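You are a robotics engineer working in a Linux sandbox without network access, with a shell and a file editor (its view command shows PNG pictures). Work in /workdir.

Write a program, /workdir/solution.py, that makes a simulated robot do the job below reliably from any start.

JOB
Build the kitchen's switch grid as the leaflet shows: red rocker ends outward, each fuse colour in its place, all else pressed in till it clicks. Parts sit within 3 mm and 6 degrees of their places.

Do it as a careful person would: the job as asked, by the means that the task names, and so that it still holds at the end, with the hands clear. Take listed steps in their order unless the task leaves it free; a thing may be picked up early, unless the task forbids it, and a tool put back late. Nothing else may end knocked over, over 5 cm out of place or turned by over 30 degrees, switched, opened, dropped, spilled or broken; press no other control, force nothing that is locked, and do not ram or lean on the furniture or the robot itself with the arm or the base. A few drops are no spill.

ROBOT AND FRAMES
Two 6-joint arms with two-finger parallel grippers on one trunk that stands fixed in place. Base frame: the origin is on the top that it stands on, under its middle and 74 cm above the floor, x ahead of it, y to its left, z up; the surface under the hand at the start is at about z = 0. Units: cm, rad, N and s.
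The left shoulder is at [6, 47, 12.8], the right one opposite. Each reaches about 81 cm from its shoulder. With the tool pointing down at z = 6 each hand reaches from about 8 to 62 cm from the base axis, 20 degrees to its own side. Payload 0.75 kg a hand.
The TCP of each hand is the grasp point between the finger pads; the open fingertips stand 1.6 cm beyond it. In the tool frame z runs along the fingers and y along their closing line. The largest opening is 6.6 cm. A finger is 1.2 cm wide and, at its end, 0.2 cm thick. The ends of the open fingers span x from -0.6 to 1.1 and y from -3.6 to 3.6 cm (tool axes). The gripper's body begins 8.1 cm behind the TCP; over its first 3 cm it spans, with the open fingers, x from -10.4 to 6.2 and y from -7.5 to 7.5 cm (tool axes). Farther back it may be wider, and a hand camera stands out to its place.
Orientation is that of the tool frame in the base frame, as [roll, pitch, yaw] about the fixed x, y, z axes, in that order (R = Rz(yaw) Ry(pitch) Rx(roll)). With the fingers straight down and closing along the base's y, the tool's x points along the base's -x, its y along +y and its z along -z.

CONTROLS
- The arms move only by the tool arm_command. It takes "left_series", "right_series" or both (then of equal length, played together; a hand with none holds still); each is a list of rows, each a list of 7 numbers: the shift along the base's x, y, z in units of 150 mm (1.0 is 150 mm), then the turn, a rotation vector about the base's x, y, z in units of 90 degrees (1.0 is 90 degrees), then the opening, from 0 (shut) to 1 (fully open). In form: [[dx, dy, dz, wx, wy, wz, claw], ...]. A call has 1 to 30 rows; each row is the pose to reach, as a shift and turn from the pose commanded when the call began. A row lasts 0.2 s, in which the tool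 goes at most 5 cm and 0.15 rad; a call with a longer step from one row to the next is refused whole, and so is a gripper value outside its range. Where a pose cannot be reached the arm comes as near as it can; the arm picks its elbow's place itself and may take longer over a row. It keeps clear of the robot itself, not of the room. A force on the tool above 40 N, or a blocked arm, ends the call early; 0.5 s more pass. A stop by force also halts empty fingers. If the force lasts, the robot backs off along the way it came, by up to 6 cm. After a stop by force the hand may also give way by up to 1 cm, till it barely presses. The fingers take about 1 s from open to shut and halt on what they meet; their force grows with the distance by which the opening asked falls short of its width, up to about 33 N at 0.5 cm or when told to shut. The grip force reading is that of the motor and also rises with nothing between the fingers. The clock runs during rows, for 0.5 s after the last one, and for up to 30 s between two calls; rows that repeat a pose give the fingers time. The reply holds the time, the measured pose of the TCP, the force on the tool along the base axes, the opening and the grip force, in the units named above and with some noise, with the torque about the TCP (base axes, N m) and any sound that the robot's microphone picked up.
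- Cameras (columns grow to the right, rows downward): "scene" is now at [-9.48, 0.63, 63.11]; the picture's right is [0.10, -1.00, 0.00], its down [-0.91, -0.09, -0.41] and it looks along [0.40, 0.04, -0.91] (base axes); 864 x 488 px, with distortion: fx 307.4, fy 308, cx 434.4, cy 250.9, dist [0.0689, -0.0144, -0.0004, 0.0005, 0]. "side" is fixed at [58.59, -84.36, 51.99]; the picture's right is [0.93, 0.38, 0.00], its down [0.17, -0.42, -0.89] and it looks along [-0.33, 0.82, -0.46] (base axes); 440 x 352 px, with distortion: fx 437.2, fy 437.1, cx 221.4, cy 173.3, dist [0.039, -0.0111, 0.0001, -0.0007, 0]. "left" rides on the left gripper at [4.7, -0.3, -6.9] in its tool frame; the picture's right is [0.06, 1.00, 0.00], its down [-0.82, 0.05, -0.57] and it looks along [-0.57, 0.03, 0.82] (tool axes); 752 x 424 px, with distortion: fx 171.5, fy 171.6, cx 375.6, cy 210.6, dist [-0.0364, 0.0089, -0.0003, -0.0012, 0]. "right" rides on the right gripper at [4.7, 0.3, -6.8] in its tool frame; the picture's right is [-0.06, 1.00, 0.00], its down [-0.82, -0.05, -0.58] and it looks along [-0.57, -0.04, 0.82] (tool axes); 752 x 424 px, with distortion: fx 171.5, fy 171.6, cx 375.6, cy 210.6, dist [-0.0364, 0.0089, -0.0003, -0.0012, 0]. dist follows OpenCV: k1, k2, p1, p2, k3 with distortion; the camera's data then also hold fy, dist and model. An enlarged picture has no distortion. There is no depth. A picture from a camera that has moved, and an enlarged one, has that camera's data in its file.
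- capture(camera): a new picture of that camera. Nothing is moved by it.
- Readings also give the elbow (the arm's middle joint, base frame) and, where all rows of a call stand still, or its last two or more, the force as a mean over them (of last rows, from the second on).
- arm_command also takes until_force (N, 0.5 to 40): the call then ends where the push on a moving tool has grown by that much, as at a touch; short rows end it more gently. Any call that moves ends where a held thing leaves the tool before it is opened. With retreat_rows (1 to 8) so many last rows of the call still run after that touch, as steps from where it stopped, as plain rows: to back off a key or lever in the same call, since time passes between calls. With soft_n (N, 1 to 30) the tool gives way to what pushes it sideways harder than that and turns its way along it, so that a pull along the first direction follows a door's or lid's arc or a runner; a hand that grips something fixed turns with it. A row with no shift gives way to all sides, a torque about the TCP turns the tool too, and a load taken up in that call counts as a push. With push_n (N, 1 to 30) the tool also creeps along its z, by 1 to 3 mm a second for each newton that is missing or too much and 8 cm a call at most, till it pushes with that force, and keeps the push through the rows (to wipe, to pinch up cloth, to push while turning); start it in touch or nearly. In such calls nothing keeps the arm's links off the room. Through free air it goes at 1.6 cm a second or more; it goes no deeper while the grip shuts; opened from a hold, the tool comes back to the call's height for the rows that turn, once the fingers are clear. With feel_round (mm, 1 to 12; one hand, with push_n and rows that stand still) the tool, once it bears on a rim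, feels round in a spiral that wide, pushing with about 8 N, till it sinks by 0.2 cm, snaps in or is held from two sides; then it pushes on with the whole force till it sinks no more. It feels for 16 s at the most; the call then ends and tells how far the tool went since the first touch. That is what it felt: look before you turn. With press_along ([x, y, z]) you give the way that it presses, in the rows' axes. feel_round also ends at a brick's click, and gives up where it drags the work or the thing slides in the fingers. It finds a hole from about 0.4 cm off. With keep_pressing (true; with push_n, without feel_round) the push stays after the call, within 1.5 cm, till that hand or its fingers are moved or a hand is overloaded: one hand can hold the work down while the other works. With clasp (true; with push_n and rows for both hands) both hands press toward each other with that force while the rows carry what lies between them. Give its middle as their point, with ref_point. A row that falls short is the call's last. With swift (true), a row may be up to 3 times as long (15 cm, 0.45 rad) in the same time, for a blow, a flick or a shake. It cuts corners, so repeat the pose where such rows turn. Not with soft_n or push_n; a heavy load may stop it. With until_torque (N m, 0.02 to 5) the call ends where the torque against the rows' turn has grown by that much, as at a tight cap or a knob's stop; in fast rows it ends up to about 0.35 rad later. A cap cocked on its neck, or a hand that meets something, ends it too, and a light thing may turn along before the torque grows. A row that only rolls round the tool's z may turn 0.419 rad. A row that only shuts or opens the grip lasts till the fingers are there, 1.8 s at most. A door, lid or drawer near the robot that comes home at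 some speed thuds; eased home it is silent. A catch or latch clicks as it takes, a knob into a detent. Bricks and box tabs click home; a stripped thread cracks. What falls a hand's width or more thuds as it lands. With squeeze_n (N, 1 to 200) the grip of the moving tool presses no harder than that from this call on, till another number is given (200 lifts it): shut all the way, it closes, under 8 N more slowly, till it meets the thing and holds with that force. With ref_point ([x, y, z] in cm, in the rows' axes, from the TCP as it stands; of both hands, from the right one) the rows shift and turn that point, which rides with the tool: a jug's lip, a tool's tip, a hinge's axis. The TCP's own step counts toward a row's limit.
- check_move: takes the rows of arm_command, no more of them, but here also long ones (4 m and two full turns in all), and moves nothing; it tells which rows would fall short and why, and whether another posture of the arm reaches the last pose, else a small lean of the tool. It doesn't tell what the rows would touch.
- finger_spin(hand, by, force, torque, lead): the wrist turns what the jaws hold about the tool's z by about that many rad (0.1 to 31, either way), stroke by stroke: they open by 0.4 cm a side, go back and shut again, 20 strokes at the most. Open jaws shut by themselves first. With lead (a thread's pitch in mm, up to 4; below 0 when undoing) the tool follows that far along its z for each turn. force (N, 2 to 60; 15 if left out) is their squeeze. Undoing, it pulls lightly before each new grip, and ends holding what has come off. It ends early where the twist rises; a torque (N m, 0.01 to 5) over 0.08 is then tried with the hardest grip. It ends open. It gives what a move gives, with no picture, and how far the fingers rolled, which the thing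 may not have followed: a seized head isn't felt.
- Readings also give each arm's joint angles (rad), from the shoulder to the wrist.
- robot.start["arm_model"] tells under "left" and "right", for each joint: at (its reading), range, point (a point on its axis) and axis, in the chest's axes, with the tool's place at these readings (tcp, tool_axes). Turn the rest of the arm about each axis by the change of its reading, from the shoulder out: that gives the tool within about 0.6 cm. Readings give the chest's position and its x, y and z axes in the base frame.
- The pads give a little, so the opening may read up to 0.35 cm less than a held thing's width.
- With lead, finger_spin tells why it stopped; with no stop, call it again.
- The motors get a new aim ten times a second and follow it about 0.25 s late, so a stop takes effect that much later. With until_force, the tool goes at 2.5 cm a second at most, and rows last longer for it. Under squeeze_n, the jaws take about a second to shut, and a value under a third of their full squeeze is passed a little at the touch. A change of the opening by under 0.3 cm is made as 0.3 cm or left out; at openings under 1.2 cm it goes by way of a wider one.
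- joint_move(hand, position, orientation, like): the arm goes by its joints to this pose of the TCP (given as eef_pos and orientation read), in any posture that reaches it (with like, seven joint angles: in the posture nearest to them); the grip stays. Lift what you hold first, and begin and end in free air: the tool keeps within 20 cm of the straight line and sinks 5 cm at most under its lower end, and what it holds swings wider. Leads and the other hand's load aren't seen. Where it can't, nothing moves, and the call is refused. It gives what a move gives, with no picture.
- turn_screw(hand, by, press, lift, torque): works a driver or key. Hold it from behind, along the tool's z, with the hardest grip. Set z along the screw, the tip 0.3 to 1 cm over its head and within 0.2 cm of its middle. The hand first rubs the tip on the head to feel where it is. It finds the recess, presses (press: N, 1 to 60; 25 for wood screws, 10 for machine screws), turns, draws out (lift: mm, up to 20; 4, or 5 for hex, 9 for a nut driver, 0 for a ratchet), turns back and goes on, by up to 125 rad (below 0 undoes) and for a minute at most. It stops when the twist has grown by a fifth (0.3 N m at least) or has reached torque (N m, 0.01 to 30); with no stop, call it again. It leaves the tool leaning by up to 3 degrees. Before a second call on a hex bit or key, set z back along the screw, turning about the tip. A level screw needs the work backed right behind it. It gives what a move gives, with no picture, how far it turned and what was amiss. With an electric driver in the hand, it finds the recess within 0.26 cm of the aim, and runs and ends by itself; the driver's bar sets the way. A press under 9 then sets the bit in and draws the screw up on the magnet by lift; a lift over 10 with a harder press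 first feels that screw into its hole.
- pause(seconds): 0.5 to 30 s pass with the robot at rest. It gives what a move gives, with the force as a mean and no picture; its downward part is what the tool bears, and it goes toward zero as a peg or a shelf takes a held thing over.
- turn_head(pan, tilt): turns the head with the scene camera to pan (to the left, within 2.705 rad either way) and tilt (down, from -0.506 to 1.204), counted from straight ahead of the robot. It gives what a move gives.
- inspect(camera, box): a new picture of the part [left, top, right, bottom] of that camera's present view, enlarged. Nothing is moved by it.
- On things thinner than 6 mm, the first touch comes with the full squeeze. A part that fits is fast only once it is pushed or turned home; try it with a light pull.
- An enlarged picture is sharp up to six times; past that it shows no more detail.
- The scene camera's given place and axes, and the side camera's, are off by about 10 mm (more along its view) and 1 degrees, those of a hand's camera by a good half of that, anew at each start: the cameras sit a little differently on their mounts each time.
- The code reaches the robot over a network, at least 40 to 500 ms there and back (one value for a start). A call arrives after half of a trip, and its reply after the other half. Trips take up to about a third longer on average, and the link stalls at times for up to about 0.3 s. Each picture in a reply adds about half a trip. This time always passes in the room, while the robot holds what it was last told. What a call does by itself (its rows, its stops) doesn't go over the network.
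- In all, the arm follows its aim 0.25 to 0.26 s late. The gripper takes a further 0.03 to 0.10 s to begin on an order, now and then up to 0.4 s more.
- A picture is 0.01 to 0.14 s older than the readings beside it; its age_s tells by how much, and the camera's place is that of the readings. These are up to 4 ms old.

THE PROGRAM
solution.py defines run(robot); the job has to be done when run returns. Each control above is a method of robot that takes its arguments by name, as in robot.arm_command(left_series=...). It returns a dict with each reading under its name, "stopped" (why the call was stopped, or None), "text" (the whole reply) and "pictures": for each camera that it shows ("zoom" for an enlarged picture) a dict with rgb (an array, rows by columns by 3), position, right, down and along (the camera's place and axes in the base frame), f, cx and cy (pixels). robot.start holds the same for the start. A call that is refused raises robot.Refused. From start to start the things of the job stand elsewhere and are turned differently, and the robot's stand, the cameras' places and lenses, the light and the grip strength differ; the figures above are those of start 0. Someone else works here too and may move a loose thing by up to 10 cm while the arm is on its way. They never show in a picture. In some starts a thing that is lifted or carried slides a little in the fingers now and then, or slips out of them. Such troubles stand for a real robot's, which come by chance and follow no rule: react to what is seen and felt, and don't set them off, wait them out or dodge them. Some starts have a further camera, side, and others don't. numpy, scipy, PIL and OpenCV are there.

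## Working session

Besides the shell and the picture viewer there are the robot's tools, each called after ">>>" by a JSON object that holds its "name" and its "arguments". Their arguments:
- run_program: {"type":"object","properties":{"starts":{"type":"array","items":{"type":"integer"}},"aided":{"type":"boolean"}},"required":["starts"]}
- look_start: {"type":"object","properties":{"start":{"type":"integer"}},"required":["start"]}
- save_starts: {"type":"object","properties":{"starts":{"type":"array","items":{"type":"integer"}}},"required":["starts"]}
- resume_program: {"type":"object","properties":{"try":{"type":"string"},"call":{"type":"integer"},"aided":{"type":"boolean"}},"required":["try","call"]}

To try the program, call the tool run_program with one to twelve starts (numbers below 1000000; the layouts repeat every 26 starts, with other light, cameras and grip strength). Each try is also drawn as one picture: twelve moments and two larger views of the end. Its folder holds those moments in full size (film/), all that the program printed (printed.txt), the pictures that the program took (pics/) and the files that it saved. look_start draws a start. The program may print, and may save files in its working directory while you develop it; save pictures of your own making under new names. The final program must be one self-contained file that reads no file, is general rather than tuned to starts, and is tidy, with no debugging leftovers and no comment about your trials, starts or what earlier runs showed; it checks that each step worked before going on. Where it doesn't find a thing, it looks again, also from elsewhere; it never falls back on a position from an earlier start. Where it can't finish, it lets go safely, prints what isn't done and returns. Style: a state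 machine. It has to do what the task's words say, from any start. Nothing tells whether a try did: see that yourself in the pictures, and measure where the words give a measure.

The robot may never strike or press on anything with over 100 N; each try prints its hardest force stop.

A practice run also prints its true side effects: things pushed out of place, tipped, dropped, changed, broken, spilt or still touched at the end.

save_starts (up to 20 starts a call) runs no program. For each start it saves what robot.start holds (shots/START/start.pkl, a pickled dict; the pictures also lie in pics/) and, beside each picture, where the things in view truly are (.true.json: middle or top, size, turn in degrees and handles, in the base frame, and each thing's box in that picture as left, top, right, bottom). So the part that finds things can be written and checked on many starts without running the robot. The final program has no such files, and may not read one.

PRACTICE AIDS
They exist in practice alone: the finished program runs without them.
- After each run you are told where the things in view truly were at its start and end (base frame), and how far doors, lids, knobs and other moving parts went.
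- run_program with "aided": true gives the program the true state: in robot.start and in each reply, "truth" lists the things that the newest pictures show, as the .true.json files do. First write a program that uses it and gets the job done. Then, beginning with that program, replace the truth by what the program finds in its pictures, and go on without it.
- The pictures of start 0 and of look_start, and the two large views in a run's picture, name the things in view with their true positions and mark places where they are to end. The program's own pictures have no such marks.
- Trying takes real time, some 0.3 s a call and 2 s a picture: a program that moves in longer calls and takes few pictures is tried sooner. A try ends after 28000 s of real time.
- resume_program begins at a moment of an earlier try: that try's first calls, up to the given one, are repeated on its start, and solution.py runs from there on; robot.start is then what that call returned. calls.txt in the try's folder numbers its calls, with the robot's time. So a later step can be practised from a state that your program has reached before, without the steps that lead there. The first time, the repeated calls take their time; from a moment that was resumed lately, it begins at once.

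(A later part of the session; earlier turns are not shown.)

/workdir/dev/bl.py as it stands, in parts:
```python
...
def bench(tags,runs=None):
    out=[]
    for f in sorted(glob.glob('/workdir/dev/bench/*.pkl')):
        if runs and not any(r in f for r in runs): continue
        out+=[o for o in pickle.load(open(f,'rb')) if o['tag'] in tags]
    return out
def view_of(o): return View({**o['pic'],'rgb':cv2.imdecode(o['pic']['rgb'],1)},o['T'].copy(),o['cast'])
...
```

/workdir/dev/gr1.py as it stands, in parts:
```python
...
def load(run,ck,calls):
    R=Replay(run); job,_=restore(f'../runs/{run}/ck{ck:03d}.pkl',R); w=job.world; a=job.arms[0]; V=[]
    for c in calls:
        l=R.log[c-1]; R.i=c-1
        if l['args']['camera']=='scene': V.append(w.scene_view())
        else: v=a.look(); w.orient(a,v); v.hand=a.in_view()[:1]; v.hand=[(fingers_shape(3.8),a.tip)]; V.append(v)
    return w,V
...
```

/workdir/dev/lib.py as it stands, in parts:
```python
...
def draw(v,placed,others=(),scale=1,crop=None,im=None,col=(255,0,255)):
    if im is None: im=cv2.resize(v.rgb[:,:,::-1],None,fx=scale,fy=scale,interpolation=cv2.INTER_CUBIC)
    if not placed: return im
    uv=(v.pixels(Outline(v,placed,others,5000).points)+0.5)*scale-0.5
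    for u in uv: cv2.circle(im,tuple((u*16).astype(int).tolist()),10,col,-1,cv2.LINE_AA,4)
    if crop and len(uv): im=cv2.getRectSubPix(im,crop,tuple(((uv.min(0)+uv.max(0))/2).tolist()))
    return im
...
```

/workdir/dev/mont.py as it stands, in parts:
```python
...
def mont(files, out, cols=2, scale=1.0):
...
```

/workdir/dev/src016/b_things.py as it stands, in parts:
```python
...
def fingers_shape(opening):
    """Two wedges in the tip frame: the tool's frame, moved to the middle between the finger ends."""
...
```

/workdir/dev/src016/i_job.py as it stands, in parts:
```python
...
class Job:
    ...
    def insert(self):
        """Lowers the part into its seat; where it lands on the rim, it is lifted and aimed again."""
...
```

View /workdir/v/a.png

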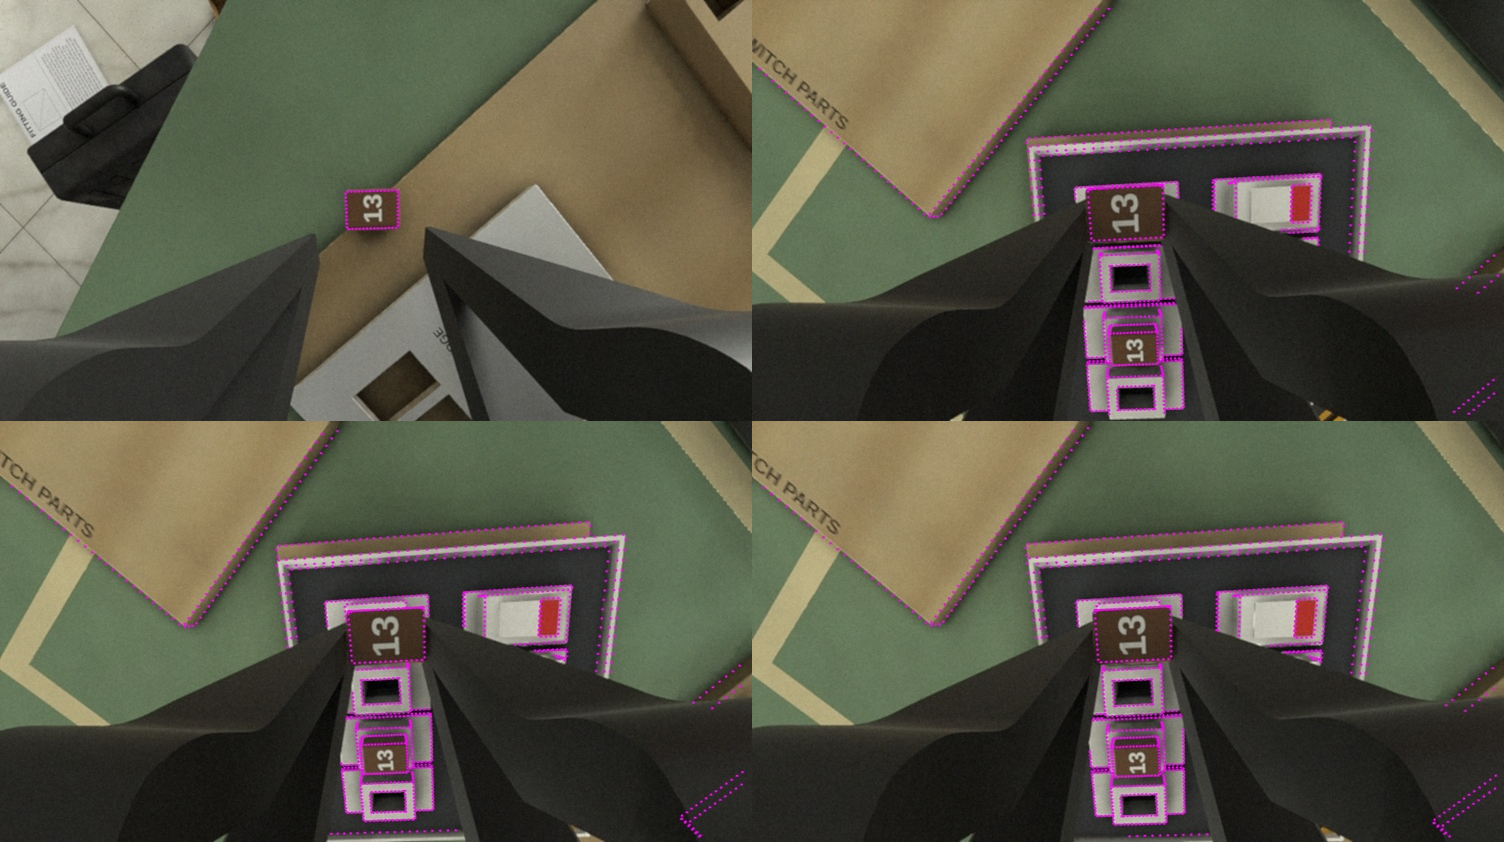

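```bash
cd /workdir && cat runs/016_*/printed.txt | python -c "
import sys,re,collections,numpy as np
D=collections.defaultdict(list);k=None
for l in sys.stdin:
    if l.startswith('  PLAN'): w=l.split(); k=w[2] if w[3]!='fuse' else 'fuse'
    if l.startswith('    width'): w=l.split(); D[k,w[3]].append(float(w[1])-float(w[3]))
for k in sorted(D): print(k,len(D[k]),np.round(np.percentile(D[k],[0,50,100]),2))
"; python - <<'EOF'
import json,glob
S={}
for f in glob.glob('/workdir/shots/*/pics/*.true.json'):
    for t in json.load(open(f))['things']:
        if t['name'] in('fuse carrier',): S.setdefault(tuple(t.get('size',())),0); S[tuple(t.get('size',()))]+=1
print(sorted(S.items(),key=lambda x:-x[1])[:8])
EOF
grep -h "examine .* fuse" runs/016_*/printed.txt | cut -c1-130; cat src/d_search.py | sed -n 150,258p
```

```text
('frame', '2.10') 4 [-0.07 -0.06 -0.05]
('fuse', '1.40') 2 [-0.13 -0.11 -0.1 ]
('fuse', '2.00') 29 [-0.13 -0.12 -0.1 ]
('fuse', '3.60') 1 [-0.12 -0.12 -0.12]
('fuse', '4.00') 2 [-0.33 -0.28 -0.23]
('grommet', '2.60') 11 [-0.18 -0.15 -0.15]
('holder', '2.55') 18 [-0.11 -0.1  -0.1 ]
('holder', '4.60') 14 [-0.13 -0.11 -0.11]
('plate', '2.08') 2 [-0.06 -0.06 -0.06]
('plate', '3.36') 3 [-0.06 -0.06 -0.06]
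('switch', '3.40') 17 [-0.13 -0.12 -0.11]
('switch', '3.80') 1 [-0.08 -0.08 -0.08]
('switch', '4.20') 1 [-0.38 -0.38 -0.38]
('switch', '4.60') 15 [-0.13 -0.11 -0.11]
[((1.4, 2.0, 3.6), 416)]
    examine red fuse q1.37 sup0.48 spill0.07 tilt 0 True rest 0.00 [-0.1 -0.5 -0.   0.1 -0.1 -0.1]
    examine brown fuse q1.02 sup0.42 spill0.09 tilt 0 True rest 0.00 [ 0.  -0.4  0.2 -0.  -0.1  1.2]
    examine brown fuse q1.12 sup0.44 spill0.16 tilt 0 True rest 0.00 [ 0.2 -0.3  0.1 -0.  -0.1  1.4]
    examine black fuse q1.35 sup0.43 spill0.08 tilt 85 True rest 0.00 [ 0.6  0.1 -0.  -0.   0.  -0.7]
    examine black fuse q1.03 sup0.39 spill0.03 tilt 0 True rest 0.00 [ 2.   0.4  0.1  0.1  0.  -1.8]
    examine brown fuse q0.83 sup0.33 spill0.08 tilt 0 True rest 0.00 [ 0.4 -0.6  0.   0.  -0.1  0.2]
    examine brown fuse q1.02 sup0.40 spill0.15 tilt 0 True rest 0.00 [ 0.9 -2.8 -0.1 -0.1  0.  -0.8]
    examine red fuse q1.39 sup0.51 spill0.07 tilt 86 True rest 0.00 [ 1.4  0.2 -0.1 -0.  -0.  -0.3]
    examine red fuse q1.20 sup0.22 spill0.12 tilt 85 True rest 0.00 [ -6.4  -7.  -20.   54.9 -65.6  -0.1]
    examine red fuse q1.22 sup0.24 spill0.13 tilt 85 True rest 0.00 [ 0.2  1.5  0.1  0.  -0.  -0.1]
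    examine red fuse q1.19 sup0.24 spill0.10 tilt 85 True rest 0.00 [ 0.9  2.5  0.2 -0.   0.   0.3]
    examine red fuse q1.13 sup0.25 spill0.07 tilt 0 True rest 0.00 [ 1.8 -1.1  0.   0.1 -0.   1.8]
    examine black fuse q1.29 sup0.41 spill0.09 tilt 85 True rest 0.00 [ 0.4 -2.2  0.1 -0.   0.  -0.4]
    examine black fuse q1.21 sup0.36 spill0.09 tilt 85 True rest 0.00 [ 0.6 -1.   0.2 -0.1  0.   0.2]
    examine black fuse q0.98 sup0.39 spill0.04 tilt 0 True rest 0.00 [ 2.3 -0.4  0.2 -0.  -0.1 -0.4]
    examine black fuse q0.73 sup0.24 spill0.10 tilt 151 False rest 1.42 [  8.5  -3.5 -26.9 113.8 105.2 -25.6]
    examine brown fuse q1.05 sup0.46 spill0.09 tilt 0 True rest 0.00 [ 0.8  0.9 -0.   0.2 -0.1  2.4]
    examine brown fuse q1.07 sup0.80 spill0.10 tilt 4 False rest 0.72 [ 0.  -1.8 -6.9 -4.1  2.2 -1.5]
    examine brown fuse q1.06 sup0.45 spill0.01 tilt 85 True rest 0.00 [-14.9   0.7 -20.  -27.8 -80.9   1.6]
    examine brown fuse q1.03 sup0.38 spill0.02 tilt 85 True rest 0.00 [ 0.2  0.2  0.   0.   0.  -0. ]
    examine red fuse q1.31 sup0.47 spill0.06 tilt 0 True rest 0.02 [ 0.2  0.2 -0.1  0.  -0.  -0.2]
    examine brown fuse q0.99 sup0.38 spill0.02 tilt 85 True rest 0.00 [-0.3 -0.8  0.1 -0.   0.1 -0.9]
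    examine brown fuse q0.64 sup0.33 spill0.01 tilt 0 True rest 0.00 [-2.2 -1.1  0.1 -0.  -0.1  0.6]
    examine black fuse q1.19 sup0.68 spill0.07 tilt 15 False rest 0.57 [ -10.1    6.    22.3 -130.9  -48.9   -1.5]
    examine black fuse q1.01 sup0.31 spill0.07 tilt 0 True rest 0.00 [ -1.3  -2.6   4.8 -14.1   5.2  -2.3]
    examine brown fuse q1.14 sup0.39 spill0.02 tilt 86 True rest 0.00 [ 1.4  1.  -0.1  0.   0.  -0. ]
    examine brown fuse q1.05 sup0.43 spill0.01 tilt 85 True rest 0.00 [ 0.1  1.4  0.2 -0.1 -0.  -0.7]
    examine brown fuse q0.89 sup0.54 spill0.04 tilt 21 False rest 0.45 [  1.9  -5.1  -4.6 -17.8 -12.2   0.6]
    examine brown fuse q0.64 sup0.30 spill0.00 tilt 0 True rest 0.00 [ 0.5  0.6  0.2 -0.  -0.1 -2.7]
    examine brown fuse q0.97 sup0.41 spill0.02 tilt 91 False rest 1.17 [ -1.2  -4.9  -8.  -17.9   0.4   1.7]
    examine brown fuse q1.18 sup0.38 spill0.11 tilt 85 True rest 0.00 [-3.   2.7  0.1 -0.   0.  -2.7]
    examine brown fuse q1.11 sup0.51 spill0.10 tilt 0 True rest 0.02 [ 2.7  0.5 -0.   0.  -0.  -0.2]
    examine black fuse q1.00 sup0.29 spill0.03 tilt 85 True rest 0.00 [ 1.1 -0.4 -0.1 -0.   0.   0.2]
    examine black fuse q1.26 sup0.46 spill0.05 tilt 85 True rest 0.00 [0.7 0.2 0.  0.  0.  1.1]
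    examine black fuse q1.04 sup0.41 spill0.03 tilt 0 True rest 0.00 [-0.7  0.4  0.1  0.  -0.  -0.3]
    examine red fuse q1.29 sup0.41 spill0.04 tilt 86 True rest 0.00 [ 1.9 -1.  -0.  -0.  -0.  -0.7]
    examine red fuse q1.32 sup0.49 spill0.07 tilt 85 True rest 0.00 [-0.2  0.8  0.1  0.  -0.   1. ]
    examine red fuse q1.26 sup0.47 spill0.04 tilt 0 True rest 0.00 [-0.9  0.5  0.1 -0.  -0.1 -0.6]


class Sighting(Thing):
    """A small part fitted to a view, with a score for how much of the picture it explains."""

    def __init__(self, view, kind, T, others, reach=0.5, spread=FREE):
        shape = SHAPES[kind]
        scale = view.f / np.linalg.norm(apply(T, shape.middle) - view.T[:3, 3])
        first = int(np.clip(reach * scale, 3, 22))
        self.fit = Fit(view, [(shape, T)], T, others, (first, (first + 2) // 2, (first + 8) // 4, 2), spread, 260)
        super().__init__(kind, self.fit.T)
        self.cover, self.spread, self.eye = Cover(view, self, others), spread, view.T[:3, 3]
        self.score = self.cover.gain + self.cover.area * (0.8 * self.fit.support + 0.1 * (spread is ON_TABLE) * (1 + (kind in FUSES)))
        self.quality = self.score / max(self.cover.area, 0.6 * shape.radius ** 2)
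        self.plausible = self.quality > 0.55 and self.fit.support > 0.2 and self.cover.spill < 0.1 + 0.7 * self.fit.support * self.quality


def rested(thing, eye, relief):
    """The thing's pose, slid along the line of sight till it touches what is under it."""
    sight = unit(thing.middle - eye)
    shifts = np.arange(-5, 5, 0.025)[:, None] * sight
    points = apply(thing.T, thing.shape.corners) + shifts[:, None]
    free = np.flatnonzero((points[..., 2] >= relief.at(points, -0.4)).all(1))
    return shifted(thing.T, shifts[free[-1] if len(free) else 0])


def toppled(kind, T):
    """The turn of a part in the stance nearest to a pose."""
    ups = UPS[family_of(kind)]
    up = T[:3, :3] @ ups[(ups @ T[2, :3]).argmax()]
    return rot(unit(np.cross(up, EZ)) * np.arccos(min(up[2], 1))) @ T[:3, :3]


def standing(view, kind, T, others, relief):
    """The sighting of a part in the stance nearest to a pose, as a list that is empty if it cannot stand there."""
    shape, R = SHAPES[kind], toppled(kind, T)
    T = pose(apply(T, shape.middle) - R @ shape.middle, R)
    for reach in (0.5, 0.25):
        T = rested(Thing(kind, T), view.T[:3, 3], relief)
        sighting = Sighting(view, kind, T, others, reach, ON_TABLE)
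        T = sighting.T
        if abs(rested(sighting, view.T[:3, 3], relief)[2, 3] - T[2, 3]) < 0.15:
            borne = relief.at(sighting.middle, 0.4) > apply(T, shape.corners)[:, 2].min() - 0.15
            return [sighting] if borne else []
    return []


def best_sighting(view, kind, free, stood, others, relief):
    """The best fit from some guesses at a part's pose: in any turn, and in its stances."""
    best = max((Sighting(view, kind, T, others) for T in free), key=lambda s: s.score)
    if kind != 'grommet' and best.quality > 0.25:
        best = max([best, *(s for T in [best.T, *stood] for s in standing(view, kind, T, others, relief))], key=lambda s: s.score)
    if kind != 'grommet' and best.quality > 0.5 and best.spread is FREE:
        about_middle = [pose(best.shape.middle) @ turn(axis, angle) @ pose(-best.shape.middle)
                        for axis, angle in ((EZ, -1), (EZ, -0.5), (EZ, 0.5), (EZ, 1), (EX, -0.3), (EX, 0.3), (EY, -0.3), (EY, 0.3))]
        best = max([best, *(Sighting(view, kind, best.T @ T, others) for T in about_middle)], key=lambda s: s.score)
    if family_of(kind) == 'module' and best.quality > 0.5:
        best = variants(view, best, others)[0]
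    return best


def variants(view, sighting, others):
    """The part as each of its kin, and as a switch either way round, the likeliest first."""
    found = [Sighting(view, kind, sighting.T @ T, others, 0.25, sighting.spread) for kind in kin_of(sighting.kind)
             for T in [np.eye(4), HALF_TURN][:1 + (kind == 'switch')]]
    for variant in found:
        if variant.kind not in FUSES:
            variant.score += 2 * variant.cover.share(RED) + variant.cover.share(HOLE)
    return sorted(found, key=lambda s: -s.score)


def identified(view, sighting, others, known):
    """The sighting as the kind that the view clearly shows, or else as the thing that it was known for."""
    found = variants(view, sighting, others)
    close = [s for s in found if s.score > found[0].score - 0.5]
    best = max(close, key=lambda s: (s.kind == known.kind, s.T[:3, 1] @ known.T[:3, 1]))
    best.sure = len(close) == 1 or (known.sure and best.kind == known.kind)
    print('    variants', [(s.kind, round(float(s.score), 2)) for s in found])  # dev
    return best


def find_parts(view, families, points, others, relief, most=6, each=5, thorough=False):
    """Sightings of small parts whose middles lie at about some of the points; if thorough, also in front of the others."""
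    eye = view.T[:3, 3]
    scale = view.f / np.median(np.linalg.norm(points - eye, axis=1))
    pixels = view.pixels(points)
    points, pixels = points[view.shows(pixels)], pixels[view.shows(pixels)].astype(int)
    if not len(points):
        return []
    tones = view.tones(view.image)
    ground = np.maximum(likeness(tones, MAT), likeness(tones, WOOD))
    expected = view.painted(others)
    explained = (expected != MAT) * (likeness(tones, expected) if thorough else np.float32(1))
    free = 1 - cv2.dilate(explained, None)
    sightings = []
    for family in families:
        kind, colours = FAMILIES[family]
        layers = np.dstack([1.4 * likeness(tones, colour) for colour in colours] + [-0.4 - 0.8 * ground]) * free[..., None]
        width = int(scale * (2.2 if family == 'module' else 1.3))
        filled = layers[..., :-1].max(2) if family == 'module' else layers[..., 0]
        likely = cv2.blur(filled * (1 - ground), (width, width)) - 1.2 * cv2.blur(filled * (1 - ground), (5 * width, 5 * width))
        likely = likely[pixels[:, 1], pixels[:, 0]]
        chosen = np.argsort(-likely)[:min(700, (likely > (0.45 if family == 'module' else 0.3)).sum())]
        if not len(chosen):
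            continue
        layers = cv2.GaussianBlur(layers, (0, 0), 0.35 * scale * templates(family).step)
        for loose, stood in templates(family).guesses(view, layers, points[chosen], UPS[family], most, each):
            sightings.append(best_sighting(view, kind, loose, stood, others, relief))
    return sightings
```

```bash
cd /workdir && cat dev/dump.py dev/bl.py; (cd dev && for r in 016_start67 016_start68; do SRC=/workdir/dev/src016 OMP_NUM_THREADS=1 python dump.py $r > /tmp/dump_$r.log 2>&1; done &  for r in 016_start63 016_start57; do SRC=/workdir/dev/src016 OMP_NUM_THREADS=1 python dump.py $r > /tmp/dump_$r.log 2>&1; done; wait); tail -n 2 /tmp/dump_016*; ls -la dev/bench
```

```text
# replays a run (SRC = its code) and keeps the inputs of the vision steps
import sys; sys.path.insert(0,'/workdir/dev')
import lib,copy,io,contextlib
from lib import *
run=sys.argv[1]; DEV['pics']=False
rp=Replay(run); out=[]
job=Job(rp); state=job.begin
last={}
ol=Arm.look
def look(arm,*a,**k):
    v=ol(arm,*a,**k); last['view']=v; last['call']=rp.i-1; return v
Arm.look=look
def snap(tag,arm,**k):
    w=job.world; v=last['view']; l=rp.log[last['call']]['reply']
    out.append(dict(tag=tag,run=run,call=last['call'],pic={**l['pictures']['zoom']},cast=arm.cast,T=v.T.copy(),tip=arm.tip,width=arm.width,truth=l.get('truth'),
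        held=copy.copy(arm.held) and Thing(arm.held.kind,arm.held.T.copy(),arm.held.sure),large={k:Thing(t.kind,t.T.copy()) for k,t in w.large.items()},seated=w.seated(),
        loose=[Thing(t.kind,t.T.copy(),t.sure) for t in w.loose],goal=job.plan.goal.copy(),seat=copy.copy(job.plan.seat),grip=copy.copy(job.plan.grip),pick=last.get('pick'),held0=last.get('held0'),**k))
def wrap(cls,name,pre):
    f=getattr(cls,name)
    def g(s,*a,**k):
        pre(s,*a,**k); return f(s,*a,**k)
    g.__name__=name; setattr(cls,name,g)
wrap(Job,'check_hold',lambda s,view:snap('hold',s.arm))
wrap(Job,'sight_seat',lambda s,view:snap('sight',s.arm))
wrap(World,'examine',lambda s,view,part,hand:job.plan and snap('examine',job.arm,part=Thing(part.kind,part.T.copy(),part.sure)))
f0=Job.check_seat
def check_seat(s):
    w=s.world; loose=list(w.loose); large=dict(w.large); r=f0(s); a,b=w.loose,w.large; w.loose,w.large=loose,large; snap('seat',s.arm); w.loose,w.large=a,b; return r
Job.check_seat=check_seat
g0=Job.grasp
def grasp(s):
    r=g0(s)
    if s.arm.held: last['pick']=rp.i; last['held0']=s.arm.held.T.copy()
    return r
Job.grasp=grasp
cv2.setNumThreads(1)
try:
    with contextlib.redirect_stdout(io.StringIO()):
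        while state: state=job.step(state)
except End as e: print(run,e)
pickle.dump(out,open(f'dev/bench/{run}.pkl','wb')); print(run,rp.i,len(rp.log),collections.Counter(o['tag'] for o in out))
# bench loader
import sys; sys.path.insert(0,'/workdir/dev')
from lib import *
cv2.setNumThreads(1); DEV['pics']=False
def bench(tags,runs=None):
    out=[]
    for f in sorted(glob.glob('/workdir/dev/bench/*.pkl')):
        if runs and not any(r in f for r in runs): continue
        out+=[o for o in pickle.load(open(f,'rb')) if o['tag'] in tags]
    return out
def view_of(o): return View({**o['pic'],'rgb':cv2.imdecode(o['pic']['rgb'],1)},o['T'].copy(),o['cast'])
def true_near(o,kind,point):
    """truth entry of this kin nearest to a world point, and the shift world - true"""
    tr=o['truth'] or []
    h=[t for t in tr if 'housing' in t['name']]
    key={'switch':'switch module','holder':'fuse holder','grommet':'grommet','frame':'frame','plate':'plate'}.get(kind,'carrier')
    c=[t for t in tr if key in t['name']]
    if not h or not c: return None,None
    sh=o['large']['housing'].middle-h[0]['centre']; sh[2]=0
    return min(c,key=lambda t:np.linalg.norm(t['centre']+sh-point)),sh
==> /tmp/dump_016_start57.log <==
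python3.13: can't open file '/workdir/dump.py': [Errno 2] No such file or directory

==> /tmp/dump_016_start63.log <==
python3.13: can't open file '/workdir/dump.py': [Errno 2] No such file or directory

==> /tmp/dump_016_start67.log <==
                    ~~~~^^^^^^^^^^^^^^^^^^^^^^^^^^^^^
FileNotFoundError: [Errno 2] No such file or directory: 'dev/bench/016_start67.pkl'

==> /tmp/dump_016_start68.log <==
                    ~~~~^^^^^^^^^^^^^^^^^^^^^^^^^^^^^
FileNotFoundError: [Errno 2] No such file or directory: 'dev/bench/016_start68.pkl'
total 308132
drwxr-xr-x 2 agent agent      4096 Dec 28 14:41 .
drwxr-xr-x 8 agent agent      4096 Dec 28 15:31 ..
-rw-r--r-- 1 agent agent 116621546 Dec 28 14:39 014_start54.pkl
-rw-r--r-- 1 agent agent  62642993 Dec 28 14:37 014_start58.pkl
-rw-r--r-- 1 agent agent  52026592 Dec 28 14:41 014_start60.pkl
-rw-r--r-- 1 agent agent  84219238 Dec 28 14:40 014_start64.pkl
```

```bash
cd /workdir && awk '/^\[85 /,/^\[134 /' runs/016_start63/printed.txt | cut -c1-150 | grep -v "orient left  "; echo ......; awk '/^\[483 /,/^\[521 /' runs/016_start63/printed.txt | cut -c1-150
```

```text
[85 133s cpu45] choose
[85 133s cpu45] approach
  PLAN left frame [39.7 24.8  2.5] tilt 0 w2.1 slant 0 -> 0 seat [23.1 -0.6  6.3] cost 0.3
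    examine frame sup [0.44 0.4  0.3 ] [-0.1 -0.  -0.   0.  -0.1 -0. ]
[88 138s cpu45] grasp
    landed [ 0.   0.   0.  -0.3  0.  -0.1] [ 0.1 -1.   1.8]
    width 2.05 of 2.10 [-0.5 -0.5  1.2 -0.2 -0.1 -0.1]
[91 142s cpu45] line_up
    orient left housing blur 2 tries 0 sup 0.49 n 107 [-0.2  0.6 -0.2  0.2  1.6 -3.4]
    housing [ 0.9 -0.7  0.1 -0.  -0.   0.2]
    orient left housing blur 2 tries 0 sup 0.30 n 22 [ 0.3 -0.4 -0.  -0.1 -0.3 -0.9]
    hold sup 0.64 (0.64) n 328 [-0.5 -0.   0.   0.   0.   0. ]
    over [-1.5  2.4 -2.   0.3  0.  -0.2]
    orient left housing blur 2 tries 0 sup 0.13 n 15 [ 0.5 -0.   0.   0.  -0.2 -0.4]
    hold sup 0.48 (0.48) n 326 [-0.   0.1  0.1  0.1  0.  -0. ]
    over [ 0.9  1.1 -1.4  0.4 -0.   0.1]
[97 148s cpu46] insert
    peck 0.5 [ 0.5  0.6 -5.1] [ 0.8 -3.7  4.3]
[98 149s cpu46] push_home
    push 7 [ 0.6  0.6  4.7 -0.3 -0.2  0.1] [-0.5 -0.9 19.5] 2.05
    push 14 [ 0.6  0.6  4.7 -0.3 -0.2  0.1] [-2.6  1.3 26.2] 2.05
    push 21 [ 0.7  0.7  4.5 -0.3 -0.2  0.1] [-2.   3.8 34.8] 2.05
[102 153s cpu46] line_up
    orient left housing blur 2 tries 0 sup 0.42 n 109 [-0.1 -1.8 -0.1  0.4  1.   1.5]
    housing [ 0.1  1.7  0.  -0.  -0.  -0.1]
    orient left housing blur 3 tries 5 sup 0.38 n 33 [ 0.5 -0.5  0.2 -0.3 -1.3  0. ]
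    hold sup 0.62 (0.62) n 321 [-0.4 -0.1 -1.3  0.   4.1 -0.1]
    over [ 0.5 -0.4  1.4  0.5 -4.3  0.2]
    orient left housing blur 3 tries 5 sup 0.39 n 27 [ 0.5  0.3 -0.6 -0.  -0.5 -1.8]
    hold sup 0.58 (0.58) n 321 [-0.  0.  0. -0. -0.  0.]
    over [ 2.   1.7 -0.1  0.2 -0.   0.4]
    orient left housing blur 2 tries 0 sup 0.15 n 12 [ 0.7 -0.1  0.   0.  -0.2 -0.8]
    hold sup 0.44 (0.44) n 316 [-0.4  0.1  0.2  0.3  0.1  0.2]
    over [ 0.5  2.  -0.3  0.2  0.  -0.3]
[110 160s cpu47] insert
    peck 0.5 [-0.1  2.  -0.3] [ 2.1 -1.2 13.9]
    peck 0.5 [ 0.1 -0.5 -1.5] [ 0.  -1.3  9.4]
    peck 0.95 [-0.1 -0.3 -7. ] [ 0.9 -0.4 10.1]
[114 165s cpu47] push_home
    push 7 [ 0.  -0.2  4.9 -0.5 -0.3  0. ] [ 1.3 -2.3 18. ] 2.05
    push 14 [ 0.  -0.2  4.9 -0.5 -0.3  0. ] [-2.   3.8 25.4] 2.05
    push 21 [ 0.1 -0.2  4.9 -0.5 -0.3  0. ] [-1.3  4.  33.2] 2.05
    push 23 [ 0.1 -0.2  4.9 -0.5 -0.3  0. ] [-3.5  8.1 32.3] 2.05
    push 26 [ 0.1 -0.1  4.9 -0.5 -0.3  0. ] [-2.6  8.9 36.9] 2.05
[120 172s cpu47] line_up
    orient left housing blur 2 tries 0 sup 0.46 n 96 [-0.9 -0.1  0.4 -1.3 -1.3  3.4]
    housing [ 0.3  0.3 -0.3  0.   0.  -0.2]
    orient left housing blur 3 tries 1 sup 0.40 n 34 [ 2.3 -2.2  0.2  1.4  2.  13.5]
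    hold sup 0.60 (0.24) n 310 [-0.2 -0.  -1.3  0.2  4.4 -0. ]
    over [-2.4  1.2  0.5  0.7 -4.5 -0.3]
    orient left housing blur 3 tries 5 sup 0.34 n 48 [ 1.1 -2.3  2.   2.  -0.9 -0.3]
    housing [-1.   2.5 -0.9  0.1  0.1 -0. ]
    hold sup 0.59 (0.59) n 310 [-0.1  0.   0.   0.   0.   0. ]
    over [ 2.9 -1.4  1.6 -0.1 -0.1 -0.1]
    orient left housing blur 2 tries 5 sup 0.20 n 27 [ -0.4   2.5   0.2  -1.   -2.1 -11.2]
    hold sup 0.56 (0.56) n 310 [ 0. -0.  0. -0. -0.  0.]
    over [ 1.4  0.3 -2.4  0.2  0.1 -0. ]
    orient left housing blur 2 tries 0 sup 0.16 n 12 [ 0.1  0.3 -0.   0.1 -0.1  0.4]
    hold sup 0.48 (0.48) n 307 [-0.1  0.1  0.   0.   0.1 -0.1]
    over [ 0.3 -0.6  1.6 -0.2  0.   0.2]
[130 180s cpu49] insert
    peck 0.5 [-1.8 -0.7 -6. ] [-0.1 -2.5  0.6]
[131 181s cpu49] push_home
    push 7 [-1.4 -1.2  2.5 -0.   0.1 -0.1] [ 0.8 -3.3 15.8] 2.05
   TEXT heard: snap
    push 14 [-1.6 -1.2  1.6 -0.   0.  -0.1] [-0.8  0.8 20.8] 2.05
[134 186s cpu49] choose
......
[483 653s cpu95] choose
[483 653s cpu95] approach
  PLAN right plate [ 40.7 -27.3   2.2] tilt 0 w3.4 slant 0 -> 0 seat [23.  -0.6  7.2] cost 1.4
    orient right  blur 5 tries 0 sup 0.48 n 380 [ 1.7 -2.1 -2.3  0.3 -5.8  7.6]
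    examine plate sup [0.53 0.36 0.33] [-0.1  0.1  0.2 -0.3  0.1 -0.2]
[485 656s cpu95] grasp
    landed [ 0.7  1.5 -0.5  0.1  0.1  0.2] [0.2 1.1 2.1]
    width 3.30 of 3.36 [0.3 0.9 0.5 0.1 0.1 0.1]
[488 660s cpu95] line_up
    orient right  blur 3 tries 0 sup 0.79 n 70 [ 0.9 -0.2  0.8  0.4 -2.7  2.9]
    orient right housing blur 3 tries 0 sup 0.44 n 55 [-1.4  0.1 -0.3  2.1  4.4 -0.4]
    housing [ 1.5 -0.3  0.1 -0.  -0.1  0. ]
    orient right  blur 4 tries 0 sup 0.79 n 203 [-2.6 -0.7 -0.4 -1.4  1.1  5.9]
    orient right housing blur 3 tries 5 sup 0.17 n 68 [ 0.8 -0.3 -0.2  0.1 -0.6  0.6]
    hold sup 0.58 (0.58) n 315 [ 0.  -0.2  1.3 -0.3 -2.9 -0. ]
    over [-1.4 -1.3 -7.2 -3.6 -0.   0.2]
    orient right  blur 3 tries 0 sup 0.78 n 192 [-2.  -0.8 -0.5 -1.2 -0.1  6.2]
    orient right housing blur 3 tries 5 sup 0.24 n 81 [ 2.3 -0.3  0.   1.4  0.6  1.2]
    hold sup 0.57 (0.57) n 319 [-0.  0.  0.  0. -0.  0.]
    over [ 2.4 -1.3 -2.8 -0.4  0.2 -0.5]
    orient right  blur 3 tries 0 sup 0.77 n 146 [-1.5 -1.2 -0.6 -1.2  0.7  5. ]
    orient right housing blur 3 tries 5 sup 0.11 n 57 [ 1.9  0.4 -0.2  1.7  0.3  8.7]
    hold sup 0.54 (0.54) n 315 [ 0. -0.  0. -0.  0.  0.]
    over [ 0.1 -1.   2.4  0.3 -0.  -0.1]
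    orient right  blur 3 tries 0 sup 0.71 n 132 [-1.3 -1.1 -0.5 -0.7 -0.3  4. ]
    orient right housing blur 3 tries 5 sup 0.16 n 53 [ 3.  -0.1 -1.5 -1.6  0.9  6.2]
    hold sup 0.50 (0.50) n 309 [ 0.  0.  0.  0. -0.  0.]
    over [ 0.2  0.2 -1.4 -0.2  0.2  0. ]
[498 670s cpu98] lay_plate
    peck [-0.3 -0.7  0.4  0.1  0.   0. ] [-0.4 -0.6 12.5]
[500 674s cpu99] check_seat
    orient right  blur 3 tries 0 sup 0.76 n 260 [-1.2 -2.5 -0.3  2.  -0.7  3. ]
    orient right housing blur 3 tries 5 sup 0.09 n 161 [ 3.3  0.5 -1.   0.3  0.3  2.7]
    seat sup 0.42 q1.09 [-0.   0.   8.4 -0.4  0.2  0. ]
[501 674s cpu99] choose
[501 674s cpu99] approach
  PLAN left plate [23.2 -0.7  7.8] tilt 0 w3.4 slant 0 -> 0 seat [23.2 -0.7  7.2] cost 1.2
    orient left  blur 4 tries 2 sup 0.29 n 124 [-0.3 -3.1  0.1 -5.8  0.1  6.8]
    examine plate sup [0.41 0.21 0.22] [-0.2  1.9  0.3 -0.  -0.1 -0.3]
[504 680s cpu100] grasp
    landed [ 0.4  1.5 -0.   0.   0.4 -0.1] [ 3.5 -8.   1.9]
    width 3.30 of 3.36 [-0.1 -0.2 -0.3 -0.   0.3  0. ]
[507 685s cpu100] line_up
    orient left  blur 2 tries 0 sup 0.53 n 219 [-0.1  0.4  2.9  4.  -1.6 -1. ]
    orient left housing blur 2 tries 0 sup 0.45 n 60 [ 0.7 -2.4 -1.2 -0.4 -2.8  4.4]
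    housing [-1.4  2.6  0.7  0.   0.1 -0.2]
    orient left  blur 3 tries 0 sup 0.74 n 201 [-0.3 -0.9 -0.4 -2.8  2.7  6.4]
    orient left housing blur 2 tries 5 sup 0.22 n 73 [-0.1  0.2 -1.1 -0.7  0.7  0.1]
    hold sup 0.56 (0.56) n 358 [ 0.2 -0.1  0.  -0.  -0.1 -0. ]
    over [-4.9 -2.3  0.   0.   0.1 -0.2]
    orient left  blur 3 tries 0 sup 0.70 n 221 [-1.1 -1.  -0.7 -2.2  2.7  5.8]
    orient left housing blur 2 tries 5 sup 0.21 n 63 [ 0.1  0.1 -0.9 -0.1  0.2 -1.5]
    hold sup 0.56 (0.56) n 358 [ 0.  0.  0. -0. -0. -0.]
    over [ 0.1 -1.  -1.9  0.  -0.1 -0.1]
    orient left  blur 3 tries 0 sup 0.67 n 243 [-1.  -1.2 -0.9 -1.6  1.6  4.8]
    orient left housing blur 2 tries 5 sup 0.12 n 47 [-0.3 -0.1 -0.3 -0.1  0.2  2.7]
    hold sup 0.47 (0.47) n 358 [ 0.  -0.   0.  -0.  -0.1  0. ]
    over [-0.6  0.3 -2.5  0.1  0.  -0.1]
    orient left  blur 3 tries 0 sup 0.67 n 230 [-0.8 -1.1 -0.8 -2.3  0.7  4.5]
    orient left housing blur 3 tries 5 sup 0.10 n 50 [-0.1 -0.3 -0.   0.  -0.   3.5]
    hold sup 0.45 (0.45) n 356 [ 0.1 -0.1 -0.  -0.  -0.   0. ]
    over [-0.5  0.1  2.6 -0.3 -0.1  0. ]
[517 694s cpu102] lay_plate
    peck [-0.4  0.  -1.6 -0.1  0.   0.1] [ 1.2 -4.1 11.2]
   TEXT the left tool went since the first touch: [0.03, -0.05, -0.03]
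    felt [-0.5 -0.1 -1.8  0.1 -0.4  1.1] [ 0.  11.4  9.8]
[520 714s cpu103] check_seat
    orient left  blur 3 tries 0 sup 0.67 n 249 [-1.  -3.5 -1.1 -3.  -1.4  4.5]
    orient left housing blur 2 tries 5 sup 0.22 n 157 [ 0.8 -0.4 -1.6 -1.2  0.3 -3.4]
    seat sup 0.52 q1.18 [-0.4  1.6  2.1 -0.4  0.8  0.4]
[521 714s cpu103] press
```

```bash
cd /workdir && mkdir -p dev/bench_old && mv dev/bench/014* dev/bench_old/ && export SRC=/workdir/dev/src016 OMP_NUM_THREADS=1; (for r in 016_start67 016_start68; do python dev/dump.py $r > /tmp/dump_$r.log 2>&1; done) & (for r in 016_start63 016_start57; do python dev/dump.py $r > /tmp/dump_$r.log 2>&1; done); wait; tail -qn 2 /tmp/dump_016*
```

```text
016_start57 401 402 Counter({'hold': 48, 'sight': 47, 'examine': 25, 'seat': 5})
016_start63 528 529 Counter({'hold': 71, 'sight': 64, 'examine': 36, 'seat': 6})
016_start67 484 485 Counter({'hold': 61, 'sight': 57, 'examine': 30, 'seat': 5})
016_start68 541 542 Counter({'hold': 60, 'sight': 47, 'examine': 37, 'seat': 5})
```

```bash
cd /workdir && awk '/^\[448 /,/^\[462 /' runs/016_start67/printed.txt | cut -c1-150 | head -40; echo ....; awk '/^\[88 /,/^\[143 /' runs/016_start57/printed.txt | cut -c1-150 | grep -v "orient left  " | grep -v "^  [a-z].*tilt"
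```

```text
[448 548s cpu72] choose
[448 548s cpu72] approach
  PLAN right plate [ 42.5 -17.1   2.4] tilt 0 w2.1 slant 0 -> 0 seat [29.7  8.6  7.2] cost 1.1
    orient right  blur 5 tries 0 sup 0.60 n 380 [ 0.  -0.4 -0.1 -0.6 -0.4  2.8]
    examine plate sup [0.59 0.3  0.31] [ 0.  -0.1  0.1 -0.   0.  -0. ]
[450 551s cpu72] grasp
    landed [ 0.3 -0.1 -1.7 -0.2 -0.3  0.3] [0.2 0.8 1.7]
    width 2.02 of 2.08 [ 0.3 -0.8 -1.1 -0.  -0.2  0.2]
[453 554s cpu72] line_up
    orient right  blur 3 tries 0 sup 0.81 n 57 [ 0.4 -0.1  0.2  0.6 -1.3  1.6]
    orient right housing blur 3 tries 0 sup 0.47 n 37 [-0.3 -0.1  0.2  1.8 -1.5  0.4]
line_up: the housing is not where it was
TROUBLE Trouble
[455 556s cpu72] recover
  follow housing [ 0.05 -0.02  0.   -0.    0.   -0.  ] 0.56
[459 560s cpu73] replan
  PLAN right plate [ 42.5 -17.1   2.4] tilt 0 w2.1 slant 0 -> 0 seat [29.8  8.6  7.3] cost 1.1
[459 560s cpu73] line_up
    orient right  blur 3 tries 0 sup 0.80 n 58 [ 0.3 -0.3 -0.1 -0.2 -1.   2.7]
    orient right housing blur 3 tries 0 sup 0.48 n 42 [-0.2  0.1 -0.1  0.3 -1.8 -1.2]
    housing [-0.   0.2 -0.   0.   0.   0. ]
    orient right  blur 4 tries 0 sup 0.67 n 136 [ 0.7 -0.6  0.8  3.3 -0.2  0.2]
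    orient right housing blur 2 tries 5 sup 0.26 n 56 [-0.   0.6 -0.7  0.  -1.  -0.5]
    housing [-0.2 -0.5  0.4 -0.   0.   0. ]
    hold sup 0.57 (0.57) n 277 [-1.  -0.1 -0.3 -0.3 -0.2  0.1]
    over [ 5.1 -0.2  0.7  0.1 -0.3 -0.1]
    orient right  blur 2 tries 0 sup 0.68 n 130 [ 0.3 -0.7  0.5  0.7  1.  -0.2]
    orient right housing blur 2 tries 5 sup 0.20 n 55 [ 1.1 -1.5 -0.6  0.9 -0.1 15.2]
    hold sup 0.56 (0.56) n 277 [-0.  0.  0. -0. -0.  0.]
    over [ 0.7  0.8 -3.  -0.   0.2 -0.1]
    orient right  blur 3 tries 0 sup 0.66 n 118 [ 0.2 -0.4  0.2  2.1  3.5 -1.2]
    orient right housing blur 2 tries 5 sup 0.17 n 47 [-0.3  0.2 -0.4 -0.1 -0.2  0.2]
    hold sup 0.47 (0.47) n 277 [ 0.  0. -0.  0.  0. -0.]
    over [0.5 0.8 0.9 0.1 0.2 0.1]
    orient right  blur 3 tries 0 sup 0.58 n 116 [ 0.4 -0.7  0.4  5.9  1.8 -0.2]
    orient right housing blur 2 tries 5 sup 0.25 n 41 [-0.   0.4 -0.5 -0.3  0.8  1.3]
    housing [ 0.2 -0.4  0.3  0.  -0.  -0. ]
    hold sup 0.44 (0.44) n 270 [-0.1  0.  -0.  -0.   0.1  0. ]
    over [ 0.6 -0.3  0.9 -0.1  0.3  0.1]
[469 570s cpu76] lay_plate
....
[88 104s cpu26] choose
[88 104s cpu27] approach
  PLAN left switch [21.7 29.3  2.4] tilt 86 w4.6 slant -23 -> 63 spot [21.  28.   3.6] cost 3.0
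    variants [('holder', -18.53), ('switch', -19.87), ('switch', -20.0)]
    examine holder q-1.16 sup0.00 spill0.02 tilt 85 False rest 0.00 [ 0.8  0.6  0.1 -0.2 -0.1  0.4]
approach: the switch is not where it was
TROUBLE Trouble
[90 106s cpu27] recover
  follow housing [-0.07  0.03  0.    0.   -0.   -0.  ] 0.55
  follow plate [ 0.11 -0.06 -0.13  0.   -0.    0.  ] 0.57
[100 110s cpu35] choose
[100 110s cpu36] approach
  PLAN left switch [20.6 34.6  2.4] tilt 86 w4.6 slant -37 -> 49 spot [23.  30.   3.6] cost 2.8
    variants [('switch', 22.97), ('holder', 21.22), ('switch', 20.93)]
    examine switch q1.23 sup0.44 spill0.02 tilt 86 True rest 0.00 [-0.  -0.7 -0.   0.1 -0.   0.1]
[102 122s cpu36] grasp
    landed [ 0.2  1.2 -0.7 -0.   0.2 -0.2] [ 0.  -1.6  2.2]
    width 4.49 of 4.60 [ 0.5  1.5  0.2  0.1  0.2 -0.4]
[105 126s cpu36] set_down
    hold sup 0.35 (0.35) n 278 [ 0.5  0.1  1.3  0.7  0.  -0.6]
    down [-1.2  0.9  0.6  0.1  0.4 -0. ] [-0.3  0.7 10.1]
[110 133s cpu37] choose
[110 133s cpu37] approach
  PLAN left switch [22.9 30.1  3.2] tilt 0 w3.4 slant 0 -> 0 seat [32.8  4.1  6.3] cost 0.1
    variants [('switch', 21.01), ('holder', 14.75), ('switch', 14.44)]
    examine switch q1.33 sup0.48 spill0.02 tilt 0 True rest 0.02 [ 1.2  0.2  0.   0.1 -0.1 -0.3]
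[113 138s cpu37] grasp
    landed [-0.   1.   0.4 -0.3  0.1  0.1] [1.  0.1 1.7]
    width 3.28 of 3.40 [ 0.4  1.2  1.4 -0.4  0.3  0.6]
[116 142s cpu37] line_up
    orient left housing blur 6 tries 0 sup 0.46 n 164 [-0.5  0.3 -0.6 -1.1 -2.  -4.6]
    housing [ 0.4 -0.2  0.1  0.1  0.1  0.2]
    hold sup 0.47 (0.29) n 227 [ 0.2  0.1  5.8 -0.2  0.5  0.1]
    over [ 0.1 -1.3 -8.7  0.5 -0.7  0.2]
    orient left housing blur 5 tries 0 sup 0.48 n 170 [-0.4  0.4 -0.3 -3.3 -3.  -1. ]
    housing [ 0.2 -0.1  0.1  0.1  0.1  0.1]
    hold sup 0.53 (0.53) n 229 [ 0.1 -0.1  0.   0.2  0.3  0.2]
    over [ 1.   1.3 -1.3  0.5 -0.  -0. ]
[120 146s cpu38] insert
    peck 0.5 [ 0.1 -0.  -1.1] [ 0.7 -0.6  9.8]
    peck 0.95 [-0.5 -3.8 -2.9] [ 1.4 -4.2 14.2]
    peck 0.5 [-0.5  3.3 -1.9] [-1.4  0.1  9.6]
    peck 0.5 [ 1.5  0.  -0.1] [ 0.4 -2.5 14.2]
    peck 0.5 [ 0.5 -1.3 -0.1] [ 0.6 -0.1 13.5]
    peck 0.5 [-0.9  2.3 -1.9] [ 2.8 -4.3  8.2]
    peck 0.5 [-1.1 -1.2 -2.7] [ 2.  -2.8 10.1]
    peck 0.5 [ 0.7 -1.2 -0.2] [-1.2 -0.7 13. ]
[135 160s cpu38] line_up
    orient left housing blur 5 tries 0 sup 0.47 n 176 [-0.4 -0.  -0.4 -1.6 -4.4  1.8]
    housing [-0.2  0.2  0.1  0.1  0.1 -0.1]
    hold sup 0.52 (0.26) n 236 [ 1.6 -0.  -1.4 -0.2  8.1 -0.3]
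    over [-0.2  2.6 -1.9  8.1 -0.5  0.4]
    orient left housing blur 5 tries 0 sup 0.45 n 164 [-0.4  0.6 -0.3 -2.  -2.2 -0.8]
    housing [ 0.2 -0.3  0.   0.1  0.1  0. ]
    hold sup 0.56 (0.56) n 237 [ 0.  -0.1 -0.2  0.1  0.3  0.3]
    over [ 0.6  0.7 -4.8  0.7  0.1 -0.2]
[139 163s cpu39] insert
    peck 0.5 [-0.7  0.1 -6.5] [ 1.9 -4.6  0.6]
[140 164s cpu39] push_home
    push 7 [-0.5 -0.   6.4 -0.5 -0.2 -0.2] [-1.2  1.2 19.5] 3.28
   TEXT heard: snap
    push 14 [-0.7  0.2  1.3 -0.1 -0.2 -0.2] [-2.6  2.1 20.7] 3.28
[143 168s cpu39] choose
```

```bash
cd /workdir && cat > /tmp/p1.py <<'EOF'
import sys; sys.path.insert(0,'/workdir/dev')
from bl import *
B=[o for o in bench(['sight']) if o['seat'].kind=='plate']
ims=[]
for o in B:
    if (o['run'][-2:],o['call']) in (('67',454),('63',489),('63',491),('63',497),('68',518),('57',374)) or 0:
        pass
    print(o['run'],o['call'],end='; ')
sel=[o for o in B if (o['run'][-2:],o['call']) in (('67',454),('63',489),('63',491),('63',497))]
for o in sel:
    v=view_of(o); held=[(o['held'].shape,o['tip']@o['held'].T)]; hand=[(fingers_shape(round(o['width'],2)),o['tip'])]
    ims.append(draw(v,[*o['large'].values(),*o['seated']],hand+held))
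mont(ims,'/workdir/v/a.png',2)
EOF
python /tmp/p1.py
```

```text
016_start57 374; 016_start57 376; 016_start57 378; 016_start57 380; 016_start57 382; 016_start57 384; 016_start57 391; 016_start63 489; 016_start63 491; 016_start63 493; 016_start63 495; 016_start63 497; 016_start63 500; 016_start63 508; 016_start63 510; 016_start63 512; 016_start63 514; 016_start63 516; 016_start63 520; 016_start67 454; 016_start67 460; 016_start67 462; 016_start67 464; 016_start67 466; 016_start67 468; 016_start67 475; 016_start68 519; 016_start68 521; 016_start68 523; 016_start68 525; 016_start68 534; 
```

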